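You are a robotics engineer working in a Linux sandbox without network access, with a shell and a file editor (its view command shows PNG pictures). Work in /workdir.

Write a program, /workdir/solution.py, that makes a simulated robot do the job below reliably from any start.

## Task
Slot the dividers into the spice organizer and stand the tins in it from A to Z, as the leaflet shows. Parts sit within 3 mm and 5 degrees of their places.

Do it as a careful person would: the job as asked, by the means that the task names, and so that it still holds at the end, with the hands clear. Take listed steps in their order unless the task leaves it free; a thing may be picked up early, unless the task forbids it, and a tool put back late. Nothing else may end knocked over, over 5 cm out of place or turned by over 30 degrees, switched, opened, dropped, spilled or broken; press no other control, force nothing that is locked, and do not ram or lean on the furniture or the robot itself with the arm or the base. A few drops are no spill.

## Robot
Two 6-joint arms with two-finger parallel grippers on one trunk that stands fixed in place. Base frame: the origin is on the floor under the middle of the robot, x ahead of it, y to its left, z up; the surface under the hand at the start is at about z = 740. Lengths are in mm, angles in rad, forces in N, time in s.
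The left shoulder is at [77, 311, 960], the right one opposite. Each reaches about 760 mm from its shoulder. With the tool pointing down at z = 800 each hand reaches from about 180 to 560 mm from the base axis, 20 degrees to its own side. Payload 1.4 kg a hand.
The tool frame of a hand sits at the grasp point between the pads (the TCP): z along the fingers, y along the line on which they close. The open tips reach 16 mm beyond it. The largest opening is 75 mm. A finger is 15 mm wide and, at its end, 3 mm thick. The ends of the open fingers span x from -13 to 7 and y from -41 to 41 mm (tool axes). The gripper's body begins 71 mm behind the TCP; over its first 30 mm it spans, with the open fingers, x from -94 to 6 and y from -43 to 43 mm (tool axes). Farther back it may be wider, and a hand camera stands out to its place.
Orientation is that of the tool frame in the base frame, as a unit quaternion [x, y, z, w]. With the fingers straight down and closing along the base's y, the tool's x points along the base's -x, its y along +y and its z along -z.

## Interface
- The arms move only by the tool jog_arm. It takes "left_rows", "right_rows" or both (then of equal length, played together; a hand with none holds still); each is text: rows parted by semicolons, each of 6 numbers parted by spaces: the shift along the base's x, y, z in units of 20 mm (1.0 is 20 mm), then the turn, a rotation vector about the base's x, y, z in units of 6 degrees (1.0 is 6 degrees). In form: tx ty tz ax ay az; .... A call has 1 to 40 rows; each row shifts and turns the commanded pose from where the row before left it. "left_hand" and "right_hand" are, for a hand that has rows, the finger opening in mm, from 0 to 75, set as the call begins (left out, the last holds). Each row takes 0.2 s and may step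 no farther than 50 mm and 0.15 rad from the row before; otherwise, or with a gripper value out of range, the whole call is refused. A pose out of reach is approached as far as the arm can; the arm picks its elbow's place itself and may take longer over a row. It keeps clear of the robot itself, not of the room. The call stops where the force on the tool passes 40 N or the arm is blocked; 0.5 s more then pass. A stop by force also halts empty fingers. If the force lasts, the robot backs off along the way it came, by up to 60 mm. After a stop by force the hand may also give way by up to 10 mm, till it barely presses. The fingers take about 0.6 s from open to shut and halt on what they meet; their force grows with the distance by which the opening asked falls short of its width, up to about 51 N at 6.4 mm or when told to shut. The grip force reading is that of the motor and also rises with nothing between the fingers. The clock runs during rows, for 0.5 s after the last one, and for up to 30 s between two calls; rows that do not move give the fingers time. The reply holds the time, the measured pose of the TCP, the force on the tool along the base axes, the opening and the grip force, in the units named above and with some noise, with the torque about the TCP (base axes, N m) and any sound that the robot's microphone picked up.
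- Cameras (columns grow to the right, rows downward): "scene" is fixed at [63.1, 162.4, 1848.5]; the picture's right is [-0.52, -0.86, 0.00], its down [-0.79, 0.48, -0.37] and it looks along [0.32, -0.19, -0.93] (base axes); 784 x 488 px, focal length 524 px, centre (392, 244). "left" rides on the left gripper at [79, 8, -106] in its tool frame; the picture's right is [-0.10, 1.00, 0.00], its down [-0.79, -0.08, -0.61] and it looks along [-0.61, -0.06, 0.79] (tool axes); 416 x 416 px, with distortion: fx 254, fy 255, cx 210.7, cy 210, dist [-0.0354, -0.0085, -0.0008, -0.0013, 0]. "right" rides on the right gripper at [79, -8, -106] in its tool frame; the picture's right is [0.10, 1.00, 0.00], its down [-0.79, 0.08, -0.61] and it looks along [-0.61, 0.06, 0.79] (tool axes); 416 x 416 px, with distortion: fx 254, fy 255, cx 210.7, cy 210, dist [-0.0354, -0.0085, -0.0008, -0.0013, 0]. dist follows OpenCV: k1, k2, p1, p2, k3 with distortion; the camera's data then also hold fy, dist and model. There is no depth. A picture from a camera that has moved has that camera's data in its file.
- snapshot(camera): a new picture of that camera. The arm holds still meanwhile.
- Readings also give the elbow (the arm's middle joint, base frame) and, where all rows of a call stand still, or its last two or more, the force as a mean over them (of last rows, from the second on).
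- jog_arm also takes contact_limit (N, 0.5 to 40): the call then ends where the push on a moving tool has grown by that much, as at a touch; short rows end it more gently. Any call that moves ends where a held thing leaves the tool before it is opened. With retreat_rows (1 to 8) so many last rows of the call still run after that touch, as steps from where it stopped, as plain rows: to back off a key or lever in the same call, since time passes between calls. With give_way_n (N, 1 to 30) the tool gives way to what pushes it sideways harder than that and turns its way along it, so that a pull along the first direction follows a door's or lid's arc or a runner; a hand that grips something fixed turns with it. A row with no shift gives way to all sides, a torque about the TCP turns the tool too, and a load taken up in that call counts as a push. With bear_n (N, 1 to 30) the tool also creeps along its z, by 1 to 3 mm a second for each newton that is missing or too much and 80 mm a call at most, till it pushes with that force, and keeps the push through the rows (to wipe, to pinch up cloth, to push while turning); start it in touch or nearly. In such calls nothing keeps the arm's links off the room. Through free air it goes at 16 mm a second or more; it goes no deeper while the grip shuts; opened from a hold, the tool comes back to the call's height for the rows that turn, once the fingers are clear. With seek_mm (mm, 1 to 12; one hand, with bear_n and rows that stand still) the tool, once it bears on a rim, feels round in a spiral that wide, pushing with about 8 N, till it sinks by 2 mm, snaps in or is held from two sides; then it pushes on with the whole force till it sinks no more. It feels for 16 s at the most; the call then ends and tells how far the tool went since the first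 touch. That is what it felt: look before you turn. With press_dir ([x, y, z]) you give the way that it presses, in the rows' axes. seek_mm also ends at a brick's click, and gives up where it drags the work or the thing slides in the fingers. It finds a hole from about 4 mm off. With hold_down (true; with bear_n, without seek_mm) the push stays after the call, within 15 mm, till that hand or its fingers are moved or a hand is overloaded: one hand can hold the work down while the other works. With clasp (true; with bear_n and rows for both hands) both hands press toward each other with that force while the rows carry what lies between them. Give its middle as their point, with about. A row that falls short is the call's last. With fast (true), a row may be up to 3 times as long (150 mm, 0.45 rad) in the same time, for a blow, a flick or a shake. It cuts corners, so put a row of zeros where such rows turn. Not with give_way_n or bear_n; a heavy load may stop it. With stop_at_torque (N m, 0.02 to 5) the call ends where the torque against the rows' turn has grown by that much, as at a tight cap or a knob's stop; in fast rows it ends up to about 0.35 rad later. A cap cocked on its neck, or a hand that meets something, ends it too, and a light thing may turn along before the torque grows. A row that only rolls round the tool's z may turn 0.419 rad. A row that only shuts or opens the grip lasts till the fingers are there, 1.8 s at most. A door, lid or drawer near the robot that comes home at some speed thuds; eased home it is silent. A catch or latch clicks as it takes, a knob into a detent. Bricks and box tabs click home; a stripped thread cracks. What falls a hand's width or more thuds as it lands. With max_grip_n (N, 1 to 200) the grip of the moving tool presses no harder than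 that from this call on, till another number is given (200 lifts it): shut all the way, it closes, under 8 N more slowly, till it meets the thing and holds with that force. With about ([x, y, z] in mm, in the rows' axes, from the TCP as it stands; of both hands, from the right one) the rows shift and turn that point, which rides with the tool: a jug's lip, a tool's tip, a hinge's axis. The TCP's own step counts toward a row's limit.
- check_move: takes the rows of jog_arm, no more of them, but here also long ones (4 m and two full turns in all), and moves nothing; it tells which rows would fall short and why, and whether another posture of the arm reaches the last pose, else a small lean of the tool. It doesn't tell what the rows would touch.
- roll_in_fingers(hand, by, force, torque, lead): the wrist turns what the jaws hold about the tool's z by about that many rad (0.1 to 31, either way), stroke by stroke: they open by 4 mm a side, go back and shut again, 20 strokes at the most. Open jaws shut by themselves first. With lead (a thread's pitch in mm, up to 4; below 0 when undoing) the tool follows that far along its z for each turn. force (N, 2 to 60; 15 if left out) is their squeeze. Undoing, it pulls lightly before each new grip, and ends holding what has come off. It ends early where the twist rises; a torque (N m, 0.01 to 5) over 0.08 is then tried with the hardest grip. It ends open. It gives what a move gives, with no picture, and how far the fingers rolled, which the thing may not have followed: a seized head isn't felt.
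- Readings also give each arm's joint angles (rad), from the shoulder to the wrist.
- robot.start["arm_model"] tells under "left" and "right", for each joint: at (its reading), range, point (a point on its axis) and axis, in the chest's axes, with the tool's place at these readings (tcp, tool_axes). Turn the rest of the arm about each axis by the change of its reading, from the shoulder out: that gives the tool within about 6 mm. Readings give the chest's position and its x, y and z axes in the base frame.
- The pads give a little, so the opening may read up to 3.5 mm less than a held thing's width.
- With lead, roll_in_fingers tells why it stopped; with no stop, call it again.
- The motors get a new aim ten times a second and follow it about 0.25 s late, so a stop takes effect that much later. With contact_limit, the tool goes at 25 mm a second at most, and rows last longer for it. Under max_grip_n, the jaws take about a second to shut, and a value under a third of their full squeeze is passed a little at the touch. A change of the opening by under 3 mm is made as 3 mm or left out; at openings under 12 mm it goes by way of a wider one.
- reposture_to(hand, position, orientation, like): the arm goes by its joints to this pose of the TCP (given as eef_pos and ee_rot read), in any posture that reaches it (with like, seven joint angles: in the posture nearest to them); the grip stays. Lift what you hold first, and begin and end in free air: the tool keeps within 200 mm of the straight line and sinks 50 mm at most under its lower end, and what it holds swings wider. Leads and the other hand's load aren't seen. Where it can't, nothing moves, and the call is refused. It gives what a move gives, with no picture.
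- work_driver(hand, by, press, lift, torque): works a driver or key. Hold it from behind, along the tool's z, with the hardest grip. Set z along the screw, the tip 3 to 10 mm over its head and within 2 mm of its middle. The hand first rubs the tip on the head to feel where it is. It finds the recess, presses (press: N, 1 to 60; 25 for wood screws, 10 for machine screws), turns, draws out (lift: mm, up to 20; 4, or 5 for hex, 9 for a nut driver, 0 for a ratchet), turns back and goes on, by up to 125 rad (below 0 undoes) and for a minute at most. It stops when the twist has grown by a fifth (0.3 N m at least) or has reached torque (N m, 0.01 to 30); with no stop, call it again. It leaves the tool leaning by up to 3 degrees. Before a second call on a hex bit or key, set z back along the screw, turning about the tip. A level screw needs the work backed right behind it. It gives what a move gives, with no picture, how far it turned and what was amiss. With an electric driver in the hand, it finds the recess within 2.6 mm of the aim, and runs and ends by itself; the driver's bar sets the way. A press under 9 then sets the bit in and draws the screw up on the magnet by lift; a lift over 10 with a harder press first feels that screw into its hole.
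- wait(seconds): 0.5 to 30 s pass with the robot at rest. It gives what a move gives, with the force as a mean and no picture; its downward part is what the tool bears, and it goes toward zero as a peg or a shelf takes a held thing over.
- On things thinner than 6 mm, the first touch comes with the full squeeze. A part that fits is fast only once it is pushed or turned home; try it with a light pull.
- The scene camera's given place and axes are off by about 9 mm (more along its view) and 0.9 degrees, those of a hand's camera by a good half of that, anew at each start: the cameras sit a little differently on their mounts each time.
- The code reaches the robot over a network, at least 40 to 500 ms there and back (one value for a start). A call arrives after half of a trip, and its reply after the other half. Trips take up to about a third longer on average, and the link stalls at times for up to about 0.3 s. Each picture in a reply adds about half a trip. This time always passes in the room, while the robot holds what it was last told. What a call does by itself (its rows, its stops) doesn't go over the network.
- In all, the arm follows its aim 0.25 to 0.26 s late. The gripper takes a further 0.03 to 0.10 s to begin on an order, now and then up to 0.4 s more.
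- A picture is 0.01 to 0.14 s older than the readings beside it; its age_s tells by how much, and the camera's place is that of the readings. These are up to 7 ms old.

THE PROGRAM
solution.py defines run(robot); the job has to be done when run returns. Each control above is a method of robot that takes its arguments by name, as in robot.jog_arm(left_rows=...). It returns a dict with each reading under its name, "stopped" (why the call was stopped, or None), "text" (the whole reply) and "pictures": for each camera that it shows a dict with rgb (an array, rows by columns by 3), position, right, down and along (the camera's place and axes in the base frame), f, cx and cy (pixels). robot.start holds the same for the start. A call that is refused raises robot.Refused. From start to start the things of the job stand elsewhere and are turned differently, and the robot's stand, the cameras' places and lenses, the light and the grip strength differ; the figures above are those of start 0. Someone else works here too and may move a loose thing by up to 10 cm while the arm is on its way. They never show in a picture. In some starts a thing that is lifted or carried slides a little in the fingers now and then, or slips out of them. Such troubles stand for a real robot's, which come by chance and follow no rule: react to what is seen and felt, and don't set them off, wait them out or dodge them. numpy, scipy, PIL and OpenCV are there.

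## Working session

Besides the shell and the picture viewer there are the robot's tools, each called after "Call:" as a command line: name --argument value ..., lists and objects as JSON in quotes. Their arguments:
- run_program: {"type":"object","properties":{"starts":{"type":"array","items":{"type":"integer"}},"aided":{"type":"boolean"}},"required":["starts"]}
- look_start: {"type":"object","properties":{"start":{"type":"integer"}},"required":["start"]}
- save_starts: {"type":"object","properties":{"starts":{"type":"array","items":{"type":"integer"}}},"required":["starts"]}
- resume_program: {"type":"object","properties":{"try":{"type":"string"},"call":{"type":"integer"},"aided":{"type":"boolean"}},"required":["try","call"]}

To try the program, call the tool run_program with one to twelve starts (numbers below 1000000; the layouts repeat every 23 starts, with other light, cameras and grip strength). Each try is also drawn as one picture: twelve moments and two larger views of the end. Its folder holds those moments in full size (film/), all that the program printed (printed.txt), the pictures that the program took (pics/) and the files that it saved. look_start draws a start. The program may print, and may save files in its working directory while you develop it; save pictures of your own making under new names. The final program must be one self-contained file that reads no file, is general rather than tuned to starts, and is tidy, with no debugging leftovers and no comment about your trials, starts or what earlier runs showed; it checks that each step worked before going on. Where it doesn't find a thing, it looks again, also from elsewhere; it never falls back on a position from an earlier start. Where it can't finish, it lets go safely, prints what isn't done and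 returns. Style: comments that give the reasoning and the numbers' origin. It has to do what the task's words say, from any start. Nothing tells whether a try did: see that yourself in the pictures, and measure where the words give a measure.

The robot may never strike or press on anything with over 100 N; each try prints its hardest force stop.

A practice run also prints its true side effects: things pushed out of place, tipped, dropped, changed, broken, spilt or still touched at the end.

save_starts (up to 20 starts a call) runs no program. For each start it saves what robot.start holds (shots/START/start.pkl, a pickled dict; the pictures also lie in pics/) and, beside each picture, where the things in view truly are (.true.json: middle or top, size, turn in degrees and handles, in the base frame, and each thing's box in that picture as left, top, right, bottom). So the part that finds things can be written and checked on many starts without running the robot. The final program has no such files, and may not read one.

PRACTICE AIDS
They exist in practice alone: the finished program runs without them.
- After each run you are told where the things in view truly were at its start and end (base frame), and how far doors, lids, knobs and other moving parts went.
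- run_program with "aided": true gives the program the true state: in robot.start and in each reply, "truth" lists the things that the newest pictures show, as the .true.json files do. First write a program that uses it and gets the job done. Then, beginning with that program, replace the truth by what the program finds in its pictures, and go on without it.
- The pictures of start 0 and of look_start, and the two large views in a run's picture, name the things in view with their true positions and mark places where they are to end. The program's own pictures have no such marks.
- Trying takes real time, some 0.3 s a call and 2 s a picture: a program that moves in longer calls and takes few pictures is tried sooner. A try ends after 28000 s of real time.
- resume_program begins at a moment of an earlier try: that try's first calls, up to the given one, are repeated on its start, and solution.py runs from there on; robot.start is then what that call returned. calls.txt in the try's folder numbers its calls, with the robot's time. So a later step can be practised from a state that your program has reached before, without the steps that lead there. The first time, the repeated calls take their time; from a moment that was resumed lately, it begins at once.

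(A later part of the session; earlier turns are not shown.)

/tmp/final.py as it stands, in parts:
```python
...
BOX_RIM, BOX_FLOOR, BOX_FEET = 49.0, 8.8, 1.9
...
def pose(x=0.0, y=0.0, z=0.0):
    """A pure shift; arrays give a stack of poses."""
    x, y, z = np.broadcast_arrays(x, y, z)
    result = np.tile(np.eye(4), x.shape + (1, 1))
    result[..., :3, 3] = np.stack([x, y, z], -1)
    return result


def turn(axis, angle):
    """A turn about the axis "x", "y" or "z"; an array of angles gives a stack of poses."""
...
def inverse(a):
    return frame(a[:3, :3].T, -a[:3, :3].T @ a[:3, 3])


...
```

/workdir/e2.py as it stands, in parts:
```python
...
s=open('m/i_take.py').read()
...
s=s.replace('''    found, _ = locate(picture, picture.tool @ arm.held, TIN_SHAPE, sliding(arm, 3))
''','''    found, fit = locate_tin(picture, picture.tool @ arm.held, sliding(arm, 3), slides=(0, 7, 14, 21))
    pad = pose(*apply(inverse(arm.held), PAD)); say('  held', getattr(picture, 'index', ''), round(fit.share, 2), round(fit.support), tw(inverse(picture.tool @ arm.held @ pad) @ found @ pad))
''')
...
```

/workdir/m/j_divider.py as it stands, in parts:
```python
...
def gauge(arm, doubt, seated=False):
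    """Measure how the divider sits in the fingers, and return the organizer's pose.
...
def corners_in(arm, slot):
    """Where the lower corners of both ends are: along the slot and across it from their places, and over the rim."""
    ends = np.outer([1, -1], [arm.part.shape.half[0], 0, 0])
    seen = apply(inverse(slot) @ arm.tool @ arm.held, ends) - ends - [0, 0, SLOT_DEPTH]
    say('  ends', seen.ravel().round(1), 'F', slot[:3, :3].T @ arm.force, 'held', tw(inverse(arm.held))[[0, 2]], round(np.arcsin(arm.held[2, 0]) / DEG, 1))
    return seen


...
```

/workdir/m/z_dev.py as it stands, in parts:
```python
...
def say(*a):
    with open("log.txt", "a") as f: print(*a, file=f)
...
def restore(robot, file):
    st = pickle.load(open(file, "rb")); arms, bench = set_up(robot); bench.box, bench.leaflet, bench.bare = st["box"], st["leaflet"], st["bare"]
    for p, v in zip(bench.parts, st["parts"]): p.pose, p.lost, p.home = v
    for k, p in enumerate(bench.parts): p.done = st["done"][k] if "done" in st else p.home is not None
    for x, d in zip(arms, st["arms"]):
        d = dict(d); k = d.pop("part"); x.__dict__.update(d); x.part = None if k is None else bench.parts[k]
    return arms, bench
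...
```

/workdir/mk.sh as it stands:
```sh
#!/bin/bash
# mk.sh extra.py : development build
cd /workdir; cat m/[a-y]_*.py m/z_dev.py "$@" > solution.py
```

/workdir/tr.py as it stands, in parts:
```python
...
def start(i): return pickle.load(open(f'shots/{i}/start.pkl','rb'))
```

```bash
cd /workdir && cat m/c_vision.py
```

```text
# ---------------------------------------------------------------- pictures and edge fitting

def nominal_mount(hand):
    """The camera's pose in the tool frame, as the task gives it."""
    s = SIDE[hand]
    axes = [[-0.0971 * s, -0.787, -0.6092], [0.9953, -0.077 * s, -0.0592 * s], [0, -0.6121, 0.7908]]
    return frame(Rotation.from_matrix(axes).as_matrix(), [79.4, 7.75 * s, -106.3])


# Corners of a finger in the tool frame, y counted outward from its pad, measured in the hand's own
# pictures: the pad's tip, the outer edge that faces the camera, and the pad's far edge.
FINGER_TIP = np.array([[3.7, 0.2, 16.1], [-6.2, 0.0, 15.4]])
FINGER_OUTER = np.array([[5.5, 2.2, 16.0], [5.1, 7.5, -11.2], [5.7, 22.9, -49.4], [12.0, 18.8, -59.9]])
FINGER_INNER = np.array([[-6.2, 0.0, 15.4], [-21.9, 0.1, -3.0], [-40.4, 1.5, -23.1], [-55.5, 2.5, -40.2]])
FINGER_ROOT = np.array([[6.0, 0.0, -71.0], [6.0, 24.0, -71.0], [-80.0, 0.0, -71.0], [-70.0, 24.0, -71.0]])
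FINGER_CORNERS = np.vstack([FINGER_TIP, FINGER_OUTER, FINGER_INNER, FINGER_ROOT])


def on_finger(points, opening, side):
    return (points + [0, opening / 2, 0]) * [1, side, 1]


def corners_of(low, high):
    return np.array(list(product(*zip(low, high))), float)


class Picture:
    """A picture of a hand's camera, with the joint readings and the opening it was taken at."""

    def __init__(self, arm, data, opening):
        self.arm, self.opening = arm, opening
        self.raw = cv2.GaussianBlur(np.asarray(data["rgb"], np.float32), (0, 0), 0.5)
        self.focal = np.array([data["f"], data.get("fy", data["f"])])
        self.centre = np.array([data["cx"], data["cy"]]) - 0.3      # fits best with pixels counted from 0
        self.lens = data.get("dist", [0.0] * 5)
        axes = Rotation.from_matrix(np.transpose([data["right"], data["down"], data["along"]])).as_matrix()
        self.joints = joints_for(arm.hand, frame(axes, data["position"]) @ inverse(nominal_mount(arm.hand)))
        self.develop()

    def develop(self):
        """Work out all that depends on the arm's calibration."""
        self.rgb = self.raw * self.arm.white.astype(np.float32)
        self.tool = self.arm.tool_at(self.joints)
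        self.camera = self.tool @ self.arm.mount
        self.covered = np.zeros(self.raw.shape[:2], np.uint8)
        self.cover_hand(self.tool, self.opening)
        return self

    def cover_part(self, shape, place):
        self.cover(place, corners_of((*-shape.half, 0), (*shape.half, shape.height)))

    def cover_hand(self, tool, opening, sides=(1, -1)):
        for side in sides:
            self.cover(tool, on_finger(FINGER_CORNERS, opening, side))
        self.cover(tool, corners_of((-94, -47, -90), (9, 47, -63)))

    def cover(self, place, corners):
        """Leave out the pixels behind a convex solid with these corners in its own frame."""
        pixels = self.project(apply(inverse(self.camera) @ place, corners))
        hull = cv2.convexHull(np.round(pixels).astype(np.int32))
        cv2.fillConvexPoly(self.covered, hull, 1)
        cv2.polylines(self.covered, [hull], True, 1, 6)

    def project(self, points):
        """Pixels of points in the camera's frame."""
        depth = np.maximum(points[..., 2], 1.0)
        x, y = points[..., 0] / depth, points[..., 1] / depth
        k1, k2, p1, p2, k3 = self.lens
        r = np.minimum(x * x + y * y, 2.0)       # beyond the picture's corner the polynomial folds back
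        gain = 1 + r * (k1 + r * (k2 + r * k3))
        bent = np.stack([x * gain + 2 * p1 * x * y + p2 * (r + 2 * x * x),
                         y * gain + p1 * (r + 2 * y * y) + 2 * p2 * x * y], -1)
        return bent * self.focal + self.centre

    def pixels_of(self, points):
        """Pixels of points in the world; those behind the camera land far outside."""
        local = apply(inverse(self.camera), points)
        return np.where(local[..., 2:] > 20, self.project(local), -1000.0)

    def rays(self, pixels):
        """The directions in the world in which these pixels look."""
        rays = np.concatenate([(pixels - self.centre) / self.focal, np.ones_like(pixels[..., :1])], -1)
        for _ in range(3):
            rays[..., :2] += (pixels - self.project(100 * rays)) / self.focal
        return rays @ self.camera[:3, :3].T

    def on_level(self, pixels, z):
        """The points at this height that the pixels show; very far ones for pixels that look past that level."""
        rays = self.rays(pixels)
        return self.camera[:3, 3] + rays * (z - self.camera[2, 3]) / np.minimum(rays[..., 2:], -0.01)

    def sample(self, pixels, image=None, outside=None):
        """Interpolated values at an array of pixels with two leading axes."""
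        border = cv2.BORDER_REPLICATE if outside is None else cv2.BORDER_CONSTANT
        return cv2.remap(self.rgb if image is None else image, pixels.astype(np.float32), None, cv2.INTER_LINEAR,
                         borderMode=border, borderValue=outside or 0)

    def shows(self, pixels, border=3):
        """Which pixels lie in the picture and beside the gripper."""
        height, width = self.covered.shape
        column, row = np.moveaxis(np.clip(pixels, -1, width + height).astype(int), -1, 0)
        inside = (column >= border) & (row >= border) & (column < width - border) & (row < height - border)
        return inside & (self.covered[row * inside, column * inside] == 0)


def hidden_by(blocks, eye, points):
    """Which points lie behind one of the axis-aligned blocks, each given as (low corner, high corner)."""
    if len(blocks) == 0:
        return np.zeros(len(points), bool)
    blocks, sight = np.asarray(blocks, float), (eye - points + 1e-9)[:, None]
    low = (blocks[:, 0] + 0.05 - points[:, None]) / sight
    high = (blocks[:, 1] - 0.05 - points[:, None]) / sight
    enter, leave = np.minimum(low, high).max(2), np.maximum(low, high).min(2)
    return ((leave > np.maximum(enter, 0)) & (enter < 1)).any(1)


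def along_lines(lines, step, margin=1.2):
    """Edge samples (point, direction, way to the thing's own side) on lines (start, end, that way)."""
    samples = []
    for start, end, inward in lines:
        span = np.subtract(end, start, dtype=float)
        length = np.linalg.norm(span)
        for at in np.linspace(margin, length - margin, max(2, int((length - 2 * margin) / step) + 1)):
            samples.append([start + span * at / length, span / length, inward])
    return np.array(samples, float)


def steps_in(profiles):
    """The change over two pixels, along profiles that are sampled every half pixel."""
    return profiles[:, 4:] - profiles[:, :-4]


def brightness_of(profiles):
    return profiles.mean((1, 2))[:, None] + 15


@dataclass
class Fit:
    pose: np.ndarray             # of the thing, in the camera's frame
    information: np.ndarray      # of a twist in the thing's frame, for edge errors of one pixel
    support: float               # how many edge samples were found where the pose has them
    share: float                 # the same as a share of those that should be seen


def scan_edges(picture, where, shape, reach):
    """For the shape's visible edges: the edge strength across each, and how a twist moves each in the picture."""
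    edges = shape.edges(inverse(where)[:3, 3])
    points = apply(where, edges[:, 0])
    pixels = picture.project(points)
    along, inward = (picture.project(apply(where, edges[:, 0] + 0.5 * edges[:, k])) - pixels for k in (1, 2))
    length = np.linalg.norm(along, axis=1)
    keep = picture.shows(pixels) & (points[:, 2] > 20) & (length > 0.08)
    offsets = np.arange(-reach - 1, reach + 1.01, 0.5)
    if not keep.any():
        return offsets[2:-2], np.zeros((0, len(offsets) - 4)), np.zeros((0, 6))
    points, pixels, along = points[keep], pixels[keep], along[keep] / length[keep, None]
    normals = along[:, ::-1] * [-1, 1]
    normals *= np.sign((inward[keep] * normals).sum(1))[:, None]
    lines = pixels[:, None] + offsets[:, None] * normals[:, None]
    profiles = sum(picture.sample(lines + k * along[:, None]) for k in (-1, 0, 1)) / 3
    strength = shape.strength(profiles) * picture.shows(lines[:, 2:-2], border=1)
    slope = normals * picture.focal / points[:, 2:]
    slope = np.c_[slope, -(slope * points[:, :2]).sum(1) / points[:, 2]] @ where[:3, :3]
    return offsets[2:-2], strength, np.c_[slope, np.cross(edges[keep, 0], slope)]


def search_edges(picture, where, shape, spread, reach=26, tries=1200):
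    """The random twist from the spread that lays the shape best on edges, by narrowing draws."""
    offsets, strength, motion = scan_edges(picture, where, shape, reach)
    random = np.random.default_rng(0)
    draws = random.normal(size=(tries, spread.shape[1]))
    for blur in (4, 3, 2, 1.5, 1):
        smooth = gaussian_filter1d(np.minimum(strength, 1.5), 2 * blur, axis=1, mode="constant") * blur
        at = np.clip(np.rint(2 * (draws @ (motion @ spread).T + reach)).astype(int), 0, len(offsets) - 1)
        score = smooth[np.arange(len(smooth)), at].sum(1) - 0.3 * (draws ** 2).sum(1)
        best = draws[np.argsort(-score)[:40]]
        scatter = random.normal(size=(tries, 40)) @ (best - best.mean(0)) / np.sqrt(80)
        draws = np.vstack([best, best[random.integers(0, 40, tries)] + scatter])
    return best[0]


def fit_edges(picture, guess, shape, spread, search=False, reaches=(6, 4, 3, 2, 2)):
    """Lay a shape on the picture's edges. The columns of spread are the twists of one standard deviation."""
    state = search_edges(picture, guess, shape, spread) if search else np.zeros(spread.shape[1])
    for reach in reaches:
        offsets, strength, motion = scan_edges(picture, guess @ from_twist(spread @ state), shape, reach)
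        before, middle, after = strength[:, :-2], strength[:, 1:-1], strength[:, 2:]
        peaks = middle * ((middle > before) & (middle >= after))
        pick = np.arange(len(peaks)), (peaks * np.exp(-(offsets[1:-1] / reach) ** 2)).argmax(1)
        curve = np.minimum(before[pick] - 2 * middle[pick] + after[pick], -1e-6)
        found = offsets[1:-1][pick[1]] + np.clip(0.25 * (before[pick] - after[pick]) / curve, -0.5, 0.5)
        trust, slopes, step = np.minimum(peaks[pick], 1) ** 2, motion @ spread, np.zeros_like(state)
        for k in range(8):
            weights = trust / (1 + ((found - slopes @ step) / max(0.5 * reach * 0.75 ** k, 0.6)) ** 2) ** 2
            step = np.linalg.solve(slopes.T @ (slopes * weights[:, None]) + np.eye(len(state)),
                                   slopes.T @ (weights * found) - state)
        state = state + step
    return Fit(guess @ from_twist(spread @ state), motion.T @ (motion * weights[:, None]), weights.sum(),
               weights.sum() / max(len(weights), 1))


def spread_of(shift, turn_degrees):
    return np.diag(np.r_[np.broadcast_to(shift, 3), np.broadcast_to(turn_degrees, 3) * DEG])


def colour_ratios(rgb):
    """log(red / green) and log(green / blue): they tell a colour whatever its shading."""
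    logs = np.log(np.asarray(rgb, np.float32) + 6)
    return logs[..., :2] - logs[..., 1:]


# ---------------------------------------------------------------- the shapes that are fitted

class FingerShape:
    """The outline of both fingers in the tool frame."""

    def __init__(self, opening):
        lines = []
        for side in (1, -1):
            for outline, inward in ((FINGER_OUTER[:3], (0, -side, 0)), (FINGER_INNER, (0, side, 0)),
                                    (FINGER_TIP, (0, 0, -1))):
                corners = on_finger(outline, opening, side)
                lines += [(a, b, inward) for a, b in zip(corners, corners[1:])]
        self.samples = along_lines(lines, 2.8)

    def edges(self, eye):
        return self.samples

    @staticmethod
    def strength(profiles):
        return np.maximum(-steps_in(profiles.mean(2)), 0) / brightness_of(profiles) / 0.2


class BoxShape:
    """The organizer's rim, grooves and foot; contents are blocks that may hide them."""

    def __init__(self, contents=()):
        self.blocks, lines = [((*-BOX_HALF, BOX_FEET), (*BOX_HALF, BOX_FLOOR)), *contents], []
        for (low, high), axis in product(contents, (0, 1)):
            if high[axis] - low[axis] < 3 * DIVIDER_HALF:        # a divider: its upper edges count too
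                inward = np.eye(3)[axis]
                start, across = np.r_[low[:2], high[2]], inward * (high - low)
                lines += [(start, high - across, inward), (start + across, high, -inward)]
        for axis, side in product((0, 1), (1, -1)):
            def at(along, out, z):
                return np.array([along, side * out, z] if axis else [side * out, along, z])

            def block(a, b):
                return np.minimum(a, b), np.maximum(a, b)

            outer, end = BOX_HALF[axis], BOX_HALF[1 - axis]
            back, inner = outer - BOX_WALL, outer - BOX_WALL - GROOVE_DEPTH
            self.blocks.append(block(at(-end, back, BOX_FEET), at(end, outer, BOX_RIM)))
            lines += [(at(-end, outer, BOX_RIM), at(end, outer, BOX_RIM), at(0, -1, 0)),
                      (at(-end, outer, BOX_FEET), at(end, outer, BOX_FEET), (0, 0, 1))]
            grooves = GROOVES if axis else np.zeros(1)
            corner = end - BOX_WALL - GROOVE_DEPTH
            for a, b in zip([-corner, *grooves + GROOVE_HALF], [*grooves - GROOVE_HALF, corner]):
                self.blocks.append(block(at(a, inner, BOX_FEET), at(b, back + 1, BOX_RIM)))
                lines.append((at(a, inner, BOX_RIM), at(b, inner, BOX_RIM), at(0, 1, 0)))
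            for groove, way in product(grooves, (1, -1)):
                lip = at(groove + way * GROOVE_HALF, inner, BOX_RIM)
                lines += [(lip, lip + at(0, GROOVE_DEPTH, 0), at(way, 0, 0)), (lip, lip - [0, 0, 36], at(way, 0, 0))]
        for x, y in product((1, -1), (1, -1)):
            lines.append(((*BOX_HALF * [x, y], BOX_FEET), (*BOX_HALF * [x, y], BOX_RIM), (-x, -y, 0)))
        self.samples = along_lines(lines, 4.0)

    def edges(self, eye):
        return self.samples[~hidden_by(self.blocks, eye, self.samples[:, 0])]

    @staticmethod
    def strength(profiles):
        """Wood is redder than what lies around it, and its lit faces more so than its shaded ones."""
        return np.maximum(steps_in(profiles[..., 0] - 0.75 * profiles[..., 2]), 0) / brightness_of(profiles) / 0.2


class DividerShape:
    """A divider's upper face and its outline: short ones are notched from above, the long one from below."""
    height, rounding = DIVIDER_HEIGHT, 0.0

    def __init__(self, long):
        half = LONG_HALF if long else SHORT_HALF
        self.half = np.array([half, DIVIDER_HALF])
        notches = GROOVES if long else np.zeros(1)
        pieces = list(zip([-half, *notches + NOTCH_HALF], [*notches - NOTCH_HALF, half]))
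        middle, top, t = DIVIDER_HEIGHT / 2, DIVIDER_HEIGHT, DIVIDER_HALF
        self.notches, self.notch_heights = notches, np.array([5, 9, 13]) + (0 if long else 22)
        spans = [(a, b, 0, middle) if long else (a, b, middle, top) for a, b in pieces]
        spans.append((-half, half, middle, top) if long else (-half, half, 0, middle))
        self.blocks = [((a, -t, low), (b, t, high)) for a, b, low, high in spans]
        self.core = np.array([(x, 0, z) for a, b in pieces for x in np.arange(a + 5, b - 4, 5) for z in (15, 25, 35)])
        upper, upper_ends, outline = [], [], []
        for (a, b), s in product([(-half, half)] if long else pieces, (1, -1)):
            upper += [((a, s * t, top), (b, s * t, top), (0, -s, 0))]
            upper_ends += [((b if s > 0 else a, -t, top), (b if s > 0 else a, t, top), (-s, 0, 0))]
        for (a, b), s in product(pieces if long else [(-half, half)], (1, -1)):
            outline += [((a, s * t, 0), (b, s * t, 0), (0, -s, 1))]
        for e, s in product((1, -1), (1, -1)):
            outline += [((e * half, s * t, 0), (e * half, s * t, top), (-e, -s, 0))]
            outline += [((x + e * NOTCH_HALF, s * t, 0 if long else middle),
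                         (x + e * NOTCH_HALF, s * t, middle if long else top), (e, -s, 0)) for x in notches]
        lower_ends = [((e * half, -t, 0), (e * half, t, 0), (-e, 0, 1)) for e in (1, -1)]
        # Seen end on, only the short edges tell the place along its length, so they are sampled closely.
        self.upper = np.vstack([along_lines(upper, 3.0), along_lines(upper_ends, 0.4)])
        self.outline = np.vstack([along_lines(outline, 3.0), along_lines(lower_ends, 0.4)])

    def edges(self, eye):
        # An edge is part of the outline where just one of its two faces is turned to the eye.
        facing = ((eye - self.outline[:, 0]) * self.outline[:, 2] < 0).sum(1)
        samples = np.vstack([self.upper, self.outline[facing == 1]])
        return samples[~hidden_by(self.blocks, eye, samples[:, 0])]

    @staticmethod
    def strength(profiles):
        """The dividers' wood has more red for its green than the tray, the fingers or the organizer.
        Between its own faces, and before other dividers, only the brightness changes."""
        redder = np.maximum(steps_in(profiles[..., 0] - 1.3 * profiles[..., 1]), 0) / 0.12
        return (redder + np.abs(steps_in(profiles.mean(2))) / 0.4) / brightness_of(profiles)

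    @staticmethod
    def likeness(rgb):
        """Red wood: the first colour ratio is 0.36 and the second 0.43; the organizer has 0.24 and 0.44 or more."""
        first, second = np.moveaxis(colour_ratios(rgb), -1, 0)
        return np.clip((first - 0.4 * second - 0.08) / 0.06, 0, 1) * np.clip((second - 0.6 * first) / 0.08, 0, 1)


def ring(radius, z, angles):
    return np.stack(np.broadcast_arrays(radius * np.cos(angles), radius * np.sin(angles), z), -1)


class TinShape:
    """A tin's outline, and the rim of the end that faces the eye. Both rims are bevelled."""
    half, height, rounding = np.full(2, TIN_RADIUS), TIN_HEIGHT, TIN_RADIUS
    RADIUS, BEVEL = TIN_RADIUS - 0.35, 1.7       # as the edges appear in close pictures
    ROUND = np.arange(0, 360, 10) * DEG

    def edges(self, eye):
        toward, grazing = np.arctan2(eye[1], eye[0]), np.arccos(min(1, self.RADIUS / np.hypot(*eye[:2])))
        samples, near = [], np.abs(wrapped(self.ROUND - toward)) < grazing
        for z, up in ((TIN_HEIGHT, 1), (0.0, -1)):
            angles = self.ROUND if (eye[2] - z) * up > 0 else self.ROUND[near]
            outward, along = ring(1, 0, angles), ring(1, 0, angles + np.pi / 2)
            core = ring(self.RADIUS - self.BEVEL, z - up * self.BEVEL, angles)
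            # On the outline the bevel is seen edge-on; elsewhere its middle makes the edge.
            slant, normals = (outward + [0, 0, up]) / np.sqrt(2), np.cross(along, eye - core)
            normals /= np.linalg.norm(normals, axis=1, keepdims=True)
            fit = (normals * slant).sum(1, keepdims=True)
            normals = np.where(np.abs(fit) > np.sqrt(0.5), normals * np.sign(fit), slant)
            samples.append(np.stack([core + self.BEVEL * normals, along, -outward], 1))
        for angle in (toward - grazing, toward + grazing) if grazing else ():
            samples.append([[ring(self.RADIUS, z, angle), (0, 0, 1), ring(-1, 0, angle)] for z in np.arange(4, 68, 4.0)])
        return np.vstack(samples)

    @staticmethod
    def strength(profiles):
        """Tins come in all colours, so any change counts."""
        return np.linalg.norm(steps_in(profiles), axis=2) / brightness_of(profiles) / 0.25


class NearTinShape(TinShape):
    """From near by the seam under the lid and the label's edges show too, and would otherwise be taken for rims."""
    RINGS = ((52.7, 17), (41.7, 9), (15.6, 9))       # the height and the number of samples of each

    def edges(self, eye):
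        samples = [super().edges(eye)]
        for z, count in self.RINGS:
            angles = np.arctan2(eye[1], eye[0]) + np.linspace(-60, 60, count) * DEG
            samples.append(np.stack([ring(TIN_RADIUS, z, angles), ring(1, 0, angles + np.pi / 2), ring(0, 1, angles)], 1))
        return np.vstack(samples)

    @staticmethod
    def strength(profiles):
        """Highest on a step, and on the middle of a thin line."""
        lines = np.linalg.norm(2 * profiles[:, 2:-2] - profiles[:, 4:] - profiles[:, :-4], axis=2)
        return np.hypot(TinShape.strength(profiles), 1.3 * lines / brightness_of(profiles) / 0.25)


class LeafletShape:
    """An A3 sheet that leans back on a stand. Its frame lies at the middle of its lower edge, x into the stand."""
    HALF, HEIGHT, LEAN = 210.0, 297.0, turn("y", 30 * DEG)
    strength = staticmethod(TinShape.strength)

    def edges(self, eye):
        left, up = np.array([0, self.HALF, 0]), self.HEIGHT * self.LEAN[:3, 2]
        return along_lines([(-left, left, up), (left, left + up, -left), (-left, up - left, left)], 8.0)


@dataclass
class Partly:
    """What is left to see of a shape behind blocks. The pose is that of the shape in the blocks' frame."""
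    shape: object
    blocks: list
    pose: np.ndarray

    def edges(self, eye):
        samples = self.shape.edges(eye)
        return samples[~hidden_by(self.blocks, apply(self.pose, eye), apply(self.pose, samples[:, 0]))]

    def strength(self, profiles):
        return self.shape.strength(profiles)
```

```bash
cd /workdir && cp runs/058_start180/cp244.pkl st180.pkl && cat > x23.py <<'E'

def tell(arm, note):
    r = arm.robot.snapshot(camera=arm.other.hand)
    say('  TRUTH', note, [(t['name'][:5], np.round(t['centre'], 1).tolist(), np.round(t['foot_top_z'], 1).tolist(), round(t['yaw'], 1)) for t in r.get('truth') or [] if 'tin' not in t['name']])
def again(robot):
    arms, bench = restore(robot, '/workdir/st180.pkl')
    for a in arms: a.command = a.reading
    arm = next(a for a in arms if a.part)
    home = pose(z=BOX_FLOOR)
    if (inverse(bench.box) @ arm.tool @ arm.held)[0, 0] < 0: home = home @ turn('z', np.pi)
    return arms, bench, arm, home
def main(robot):
    arms, bench, arm, home = again(robot)
    say(robot.start['text'][:1500])
    tell(arm, 'start')
    corners_in(arm, bench.box @ home)
    corners_in(arm, gauge(arm, 3, seated=True) @ home)
    corners_in(arm, gauge(arm, 1.5, seated=True) @ home)
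E
./mk.sh x23.py; cat m/e_find.py m/e_misc.py
```

```text
# ---------------------------------------------------------------- finding things

EMPTY_BOX, TIN_SHAPE, DISTANT_TIN, LEAFLET_SHAPE = BoxShape(), NearTinShape(), TinShape(), LeafletShape()
SHORT_SHAPE, LONG_SHAPE = DividerShape(long=False), DividerShape(long=True)
MAP_X, MAP_Y = (165.0, 900.0), (-850.0, 560.0)      # the part of the table that is searched


def on_table(points):
    x, y = points[..., 0], points[..., 1]
    return (x > MAP_X[0]) & (x < MAP_X[1]) & (y > MAP_Y[0]) & (y < MAP_Y[1])


def table_grid(step, z):
    x, y = np.meshgrid(np.arange(*MAP_X, step), np.arange(*MAP_Y, step), indexing="ij")
    return np.stack([x, y, np.full(x.shape, z)], -1)


def locate(picture, guess, shape, spread, search=True):
    """The pose near the guess at which the shape lies on the picture's edges, and the fit."""
    fit = fit_edges(picture, inverse(picture.camera) @ guess, shape, spread, search)
    if not isinstance(getattr(shape, 'shape', shape), TinShape) and __import__('sys')._getframe(1).f_code.co_name != 'gauge': say('   fit', type(shape).__name__, getattr(picture, 'index', ''), round(fit.share, 2), round(fit.support), tw(inverse(guess) @ picture.camera @ fit.pose))
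    return picture.camera @ fit.pose, fit


def best_of(picture, guesses, shape, spread):
    """The same from several guesses."""
    return max((locate(picture, guess, shape, spread) for guess in guesses), key=lambda outcome: outcome[1].support)


def locate_tin(picture, guess, spread, shape=TIN_SHAPE, slides=(0,)):
    """The same for a near tin. Its rings are easily taken for each other, so the search starts several times."""
    toward = np.arctan2(*apply(inverse(guess), picture.camera[:3, 3])[1::-1])
    guesses = [guess @ pose(*ring(nearer, -slide, toward)) for nearer, slide in product((0, -4, 4), slides)]
    return best_of(picture, guesses, shape, spread)


def refined(pictures, guess, shape, spread):
    """The upright pose near the guess on which the three pictures that show it best agree, and how well it fits."""
    def shown(picture):
        eye = apply(inverse(guess), picture.camera[:3, 3])
        return picture.shows(picture.pixels_of(apply(guess, shape.edges(eye)[:, 0]))).sum() / np.linalg.norm(eye)

    found = [locate(picture, guess, shape, spread) for picture in sorted(pictures, key=shown)[-3:]]
    twist = np.median([to_twist(inverse(guess) @ place) for place, _ in found], 0)
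    return levelled(guess @ from_twist(twist)), np.median([fit.share for _, fit in found])


def apart(a, b):
    """The distance between two poses, seen from above."""
    return np.linalg.norm(a[..., :2, 3] - b[..., :2, 3], axis=-1)


def within(place, half, points):
    """Which points lie over the rectangle with these half sides round the pose."""
    return (np.abs(apply(inverse(place), points)[..., :2]) < half).all(-1)


def colours_at(picture, points):
    pixels = picture.pixels_of(np.reshape(points, (1, -1, 3)))
    return picture.sample(pixels)[picture.shows(pixels)]


def likeness(rgb, ratios, widths):
    """1 for the colour with these ratios, falling to 0 for others."""
    return np.exp(-0.5 * (((colour_ratios(rgb) - ratios) / widths) ** 2).sum(-1))


BOX_WOOD = (0.24, 0.62)      # its colour ratios


def guess_box(picture):
    """The place where the organizer's outline best fits yellow wood in this picture, and its score."""
    step = 6.0
    grid = table_grid(step, TABLE_Z + 0.7 * BOX_RIM)
    pixels = picture.pixels_of(grid)
    wood = np.minimum(2 * likeness(picture.sample(pixels), BOX_WOOD, (0.11, 0.2)), 1)
    votes = ((wood - 0.4) * picture.shows(pixels)).astype(np.float32)
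    around = np.stack(np.meshgrid(*[np.arange(-40, 41) * step] * 2, indexing="ij"), -1)
    best = (0.0, None)
    for heading in np.arange(0, 180, 4) * DEG:
        outside = (np.abs(around @ turn("z", heading)[:2, :2]) - BOX_HALF).max(-1)
        outline = (outside < 4) - 0.7 * ((outside > 10) & (outside < 34))
        score = cv2.filter2D(votes, -1, outline.astype(np.float32), borderType=cv2.BORDER_CONSTANT)
        at = np.unravel_index(score.argmax(), score.shape)
        if score[at] > best[0]:
            best = (score[at], pose(*grid[at][:2], TABLE_Z) @ turn("z", heading))
    return best


def carved(pictures, maps, grid):
    """High where the maps of all pictures that show a point of the grid are high there."""
    total, count = np.zeros(grid.shape[:2], np.float32), np.zeros(grid.shape[:2], np.float32)
    for picture, image in zip(pictures, maps):
        pixels = picture.pixels_of(grid)
        weight = picture.shows(pixels) * (300 / np.linalg.norm(grid - picture.camera[:3, 3], axis=-1)) ** 4
        total += weight * np.log(picture.sample(pixels, image) + 0.1)
        count += weight
    return (np.exp(total / (count + 1e-6)) - 0.1).clip(0) * (count > 0.05)


BAR_STEP = 2.5


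def bar_scores(image, half_length, half_width, flank):
    """For each point of a map the best match with a bar that has empty flanks, and that bar's heading."""
    step = BAR_STEP
    size = int((half_length + 2 * flank) / step) + 1
    around = np.stack(np.meshgrid(*[np.arange(-size, size + 1) * step] * 2, indexing="ij"), -1)
    best, headings = np.zeros(image.shape, np.float32), np.zeros(image.shape)
    for heading in np.arange(0, np.pi, min(5 / half_length, 0.06)):
        along, across = np.moveaxis(np.abs(around @ turn("z", heading)[:2, :2]), -1, 0)
        core = np.clip(half_width + step / 2 - across, 0, step) * (along < half_length)
        ends = (across < half_width + step / 2) & (along > half_length + 2) & (along < half_length + 2 * flank)
        sides = (np.abs(across - half_width - flank) < flank / 2) & (along < half_length)
        left = around @ turn("z", heading)[:2, 1] > 0
        bars = [core / core.sum() - 2 * sides * half / sides.sum() - 0.3 * ends / ends.sum() for half in (left, ~left)]
        score = np.minimum(*[cv2.filter2D(image, -1, np.float32(bar), borderType=cv2.BORDER_CONSTANT) for bar in bars])
        headings[score > best] = heading
        best = np.maximum(best, score)
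    return best, headings


def red_wood_map(pictures):
    """A grid on the table, and a map of it that is high only where there is red wood at every height of a divider."""
    maps = [DividerShape.likeness(picture.rgb).astype(np.float32) for picture in pictures]
    layers = [carved(pictures, maps, table_grid(BAR_STEP, TABLE_Z + TRAY_FLOOR + z)) for z in (14, 26, 38)]
    return table_grid(BAR_STEP, TABLE_Z + TRAY_FLOOR), np.sqrt(np.prod(layers, 0))


def find_dividers(pictures, grid, wood, shape, most):
    """Poses of standing dividers of this shape, each with a vote from 0 to 1."""
    score, headings = bar_scores(wood, shape.half[0], DIVIDER_HALF, 10.0)
    found = []
    for _ in range(most + 6):
        at = np.unravel_index(score.argmax(), score.shape)
        if len(found) == most or score[at] < 0.15:
            break
        guess = pose(*grid[at]) @ turn("z", headings[at])
        place, share = refined(pictures, guess, shape, spread_of((4, 2, 1), (0.1, 0.1, 1.5)))
        # A short one may be a piece of the long one, unless both its ends are in view with no wood beyond them.
        ends = [place @ pose(side * (shape.half[0] + 20), 0, DIVIDER_HEIGHT) for side in (1, -1)]
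        shown = all(any(picture.shows(picture.pixels_of(end[:3, 3])) for picture in pictures) for end in ends)
        beyond = max(wood[within(end, (10, 3), grid)].mean() if on_table(end[:3, 3]) else 0 for end in ends)
        whole = shown and beyond < 0.5 * score[at]
        say('  bar', round(score[at], 2), round(share, 2), whole, round(beyond, 2), place[:3, 3], round(heading_of(place) / DEG))
        if whole and share > 0.3 and score[at] * share > 0.12:
            found.append((place, score[at]))
        score[within(guess, shape.half + [15, 14], grid)] = 0
    return found


def detail_of(picture):
    """From 0 where the picture is plain to 1 on edges and print."""
    grey = cv2.GaussianBlur(np.log(picture.rgb.mean(2) + 15), (0, 0), 0.7)
    detail = np.abs(grey - cv2.GaussianBlur(grey, (0, 0), 1.5))
    grain = np.median(detail[picture.covered == 0])
    return np.clip(detail / max(0.02, 6 * grain) - 0.3, 0, 1)


def find_leaflet(pictures):
    """The pose at which the sheet covers most print and leaves least outside, by narrowing random draws."""
    prints = [cv2.GaussianBlur(detail_of(picture), (0, 0), 2.5) - 0.2 for picture in pictures]
    half, heights = LeafletShape.HALF, np.linspace(20, LeafletShape.HEIGHT - 45, 7)
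    across = np.linspace(12 - half, half - 12, 12)
    sheet, beside = list(product([0], across, heights)), list(product([0], (half + 25, -half - 25), heights))
    points = np.vstack([apply(LeafletShape.LEAN, sheet + beside), [(-35, y, 0) for y in across]])
    signs = np.where(np.arange(len(points)) < len(sheet), 1, -1)
    random = np.random.default_rng(0)
    draws = random.uniform((450, -500, -0.7), (1000, 400, 0.7), (2000, 3))
    for _ in range(6):
        spots, score = apply(pose(*draws.T[:2], TABLE_Z) @ turn("z", draws[:, 2]), points), 0
        for picture, printed in zip(pictures, prints):
            pixels = picture.pixels_of(spots)
            score += (picture.sample(pixels, printed) * picture.shows(pixels)) @ signs
        best = draws[np.argsort(-score)[:25]]
        draws = np.vstack([best, best[random.integers(0, 25, 400)] + random.normal(size=(400, 3)) * best.std(0) / 2])
    guess = pose(*best[0, :2], TABLE_Z) @ turn("z", best[0, 2])
    return refined(pictures, guess, LEAFLET_SHAPE, spread_of((12, 12, 0.1), (0.1, 0.1, 3)))[0]


def plate_side(pictures, box):
    """The organizer's pose, turned round if need be so that its name plate is on the -y wall.

    The plate is black and 88 x 23 mm. Of the two long walls only one may be in view: then the plate
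    is on that one, or else on the other.
    """
    vote = 0.0
    for picture, side in product(pictures, (-1, 1)):
        eye = apply(inverse(box), picture.camera[:3, 3]) - [0, side * BOX_HALF[1], BOX_RIM / 2]
        plate, wall = (colours_at(picture, apply(box, list(product(xs, [side * BOX_HALF[1]], (21, 27, 33)))))
                       for xs in (np.arange(-40, 41, 5), np.r_[-100:-54:5, 55:101:5]))
        if side * eye[1] > 0.25 * np.linalg.norm(eye) and len(plate) > 40 and len(wall) > 25:
            # Wood has much more red than blue, and the plate has none.
            warmth = [np.percentile(colour_ratios(colours).sum(1), 70) for colours in (plate, wall)]
            vote += side * np.clip(1 - 2 * warmth[0] / max(warmth[1], 0.3), -1, 1) * side * eye[1] / np.linalg.norm(eye) ** 3
    say('plate', vote * 1e5)
    return box @ turn("z", np.pi) if vote > 0 else box


BARE_STEP = 5.0


def plain_table(pictures):
    """The points of a grid on which the table or a tray is bare, and how far each is from anything else."""
    # Beyond the table's edge lies a wooden floor.
    maps = [np.float32((cv2.dilate(detail_of(picture), np.ones((3, 3))) < 0.5) & (colour_ratios(picture.rgb)[..., 0] < 0.15))
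            for picture in pictures]
    grid = table_grid(BARE_STEP, TABLE_Z + TRAY_FLOOR / 2)
    bare = np.pad(cv2.medianBlur(np.uint8(carved(pictures, maps, grid) > 0.4), 3), 1)
    return grid, BARE_STEP * cv2.distanceTransform(bare, cv2.DIST_L2, 5)[1:-1, 1:-1]
```

Call:
resume_program --try "057_start180" --call 239 --aided true

```text
start 180: the program ran to its end; ended at 526 s after 5 calls; force stops 0; side effects: spices long is still touched; picture: runs/059_start180/film.png
truly, at the start (base frame, mm): spice organizer middle [489.0, -52.0, 764.0], turned 88.0 degrees; short divider middle [370.0, -340.0, 764.0], turned -90.0 degrees; short divider middle [406.0, -340.0, 764.0], turned -90.0 degrees; short divider middle [442.0, -340.0, 764.0], turned -90.0 degrees; short divider middle [478.0, -340.0, 764.0], turned -90.0 degrees; short divider middle [514.0, -340.0, 764.0], turned -90.0 degrees; long divider middle [512.0, -448.0, 764.0], turned 0.0 degrees; anise tin middle [509.0, 225.0, 779.0], turned -151.0 degrees; basil tin middle [347.0, 35.0, 775.0], turned 135.0 degrees; chili tin middle [638.0, -163.0, 775.0], turned 54.0 degrees; dill tin middle [558.0, 331.0, 779.0], turned -94.0 degrees; fennel tin middle [610.0, -391.0, 779.0], turned 61.0 degrees; ginger tin middle [391.0, 328.0, 779.0], turned -50.0 degrees; mace tin middle [650.0, 107.0, 775.0], turned -1.0 degrees; nutmeg tin middle [686.0, -562.0, 775.0], turned -141.0 degrees; oregano tin middle [619.0, 225.0, 779.0], turned -134.0 degrees
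truly, at the end (base frame, mm): spice organizer middle [489.0, -52.0, 765.0], turned 88.0 degrees; short divider middle [493.0, 58.0, 770.0], turned -2.0 degrees; short divider middle [491.0, 3.0, 770.0], turned -2.0 degrees; short divider middle [488.0, -52.0, 770.0], turned -2.0 degrees; short divider middle [486.0, -107.0, 770.0], turned -2.0 degrees; short divider middle [484.0, -162.0, 770.0], turned -2.0 degrees; long divider middle [488.0, -53.0, 773.0], turned 88.0 degrees; anise tin middle [509.0, 225.0, 779.0], turned -151.0 degrees; basil tin middle [347.0, 35.0, 775.0], turned 135.0 degrees; chili tin middle [638.0, -163.0, 775.0], turned 54.0 degrees; dill tin middle [558.0, 331.0, 779.0], turned -94.0 degrees; fennel tin middle [610.0, -391.0, 779.0], turned 62.0 degrees; ginger tin middle [391.0, 328.0, 779.0], turned -50.0 degrees; mace tin middle [650.0, 107.0, 775.0], turned -1.0 degrees; nutmeg tin middle [686.0, -562.0, 775.0], turned -141.0 degrees; oregano tin middle [619.0, 225.0, 779.0], turned -134.0 degrees
```

```bash
cd /workdir; cp final_v2.py solution.py; cat runs/059_start180/log.txt | cut -c1-900
```

```text
clock: 525.0
left_eef_pos: [321.2, -25.5, 958.7]
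left_ee_rot: [0.09, 0.94, -0.031, 0.327]
left_force: [-0.2, 0.7, -0.3]
left_mean force: [-0.21, 0.63, -0.05]
left_moment: [-0.01, 0.01, -0.01]
left_gripper_width: 75.0
left_finger_force: 0.1
left_joint angles: [1.016, 0.241, 0.0, 1.707, 0.702, 2.044, 0.705]
left_elbow: [104.1, 229.0, 1215.9]
right_eef_pos: [485.6, -81.3, 784.8]
right_ee_rot: [-0.681, 0.708, 0.103, 0.155]
right_force: [3.2, 1.6, 1.4]
right_mean force: [4.34, 2.2, 0.87]
right_moment: [-0.06, 0.28, -0.04]
right_gripper_width: 4.3
right_finger_force: 57.0
right_joint angles: [0.45, 0.833, 0.0, 1.431, 0.639, 1.279, -1.045]
right_elbow: [254.0, -206.0, 1138.1]
right joints allow a turn about the tool's z of: [3.142, -0.873]
chest position: [0.2, -0.1, 960.0]
chest axes: [[1.0, 0.0, 0.0], [0.0, 1.0, 0.0], [0.0, 0.0, 1.0]]
  TRUTH start [('spice', [489.0, -52.0, 765.0], [740.0, 790.0], 88.0), ('short', [493.0, 58.0, 770.0], [749.0, 790.0], -2.0), ('short', [491.0, 3.0, 770.0], [749.0, 790.0], -2.0), ('short', [488.0, -52.0, 769.0], [749.0, 790.0], -2.0), ('short', [486.0, -107.0, 769.0], [749.0, 790.0], -2.0), ('short', [484.0, -162.0, 769.0], [749.0, 790.0], -2.0), ('long ', [488.0, -53.0, 773.0], [752.0, 794.0], 88.0)]
  ends [ -2.5   0.4 -35.3  -2.5   0.5 -37.1] F [-1.73  3.13  1.4 ] held [34.62 29.89] -20.5
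   fit BoxShape 0 0.53 184 [ 0.62  0.54 -0.05 -0.17  0.01  0.12]
   fit BoxShape 1 0.66 325 [-2.77 -3.57  4.04 -0.75  0.53 -0.1 ]
   gauge 1 0 0.37 0.96 [ 0.87 -0.04 -4.23 -0.01  0.46  0.  ]
  ends [ -1.    0.4 -40.9  -1.    1.5 -39.9] F [-1.73  3.14  1.39] held [33.48 34.37] -20.1
   fit BoxShape 2 0.52 183 [ 0.02  0.09 -0.01 -0.16 -0.01 -0.  ]
   fit BoxShape 3 0.66 330 [-2.83 -3.62  4.07 -0.7   0.51 -0.07]
   gauge 3 0 0.46 0.96 [ 0.16 -0.01  0.16 -0.   -0.04  0.  ]
  ends [ -0.8   0.4 -40.6  -0.8   1.5 -39.9] F [-1.73  3.14  1.39] held [33.35 34.18] -20.1
```

```bash
cd /workdir && python3 - <<'E'
import cv2,numpy as np,glob
F=sorted(glob.glob('runs/059_start180/pics/*.png'));print(F)
F=[f for f in F if 'scene' not in f]
l=[f for f in F if 'left' in f][-1];r=[f for f in F if 'right' in f][-1]
a=cv2.resize(cv2.imread(l)[20:200,60:400],None,fx=4,fy=4,interpolation=cv2.INTER_CUBIC);a=np.clip(a*1.5,0,255).astype('u1')
b=cv2.resize(cv2.imread(r)[:260,38:378],None,fx=4,fy=4,interpolation=cv2.INTER_CUBIC)
cv2.imwrite('v/s.png',np.vstack([a,b]))
E
```

```text
['runs/059_start180/pics/278_left.png', 'runs/059_start180/pics/279_right.png', 'runs/059_start180/pics/280_left.png', 'runs/059_start180/pics/281_right.png', 'runs/059_start180/pics/282_left.png']
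```

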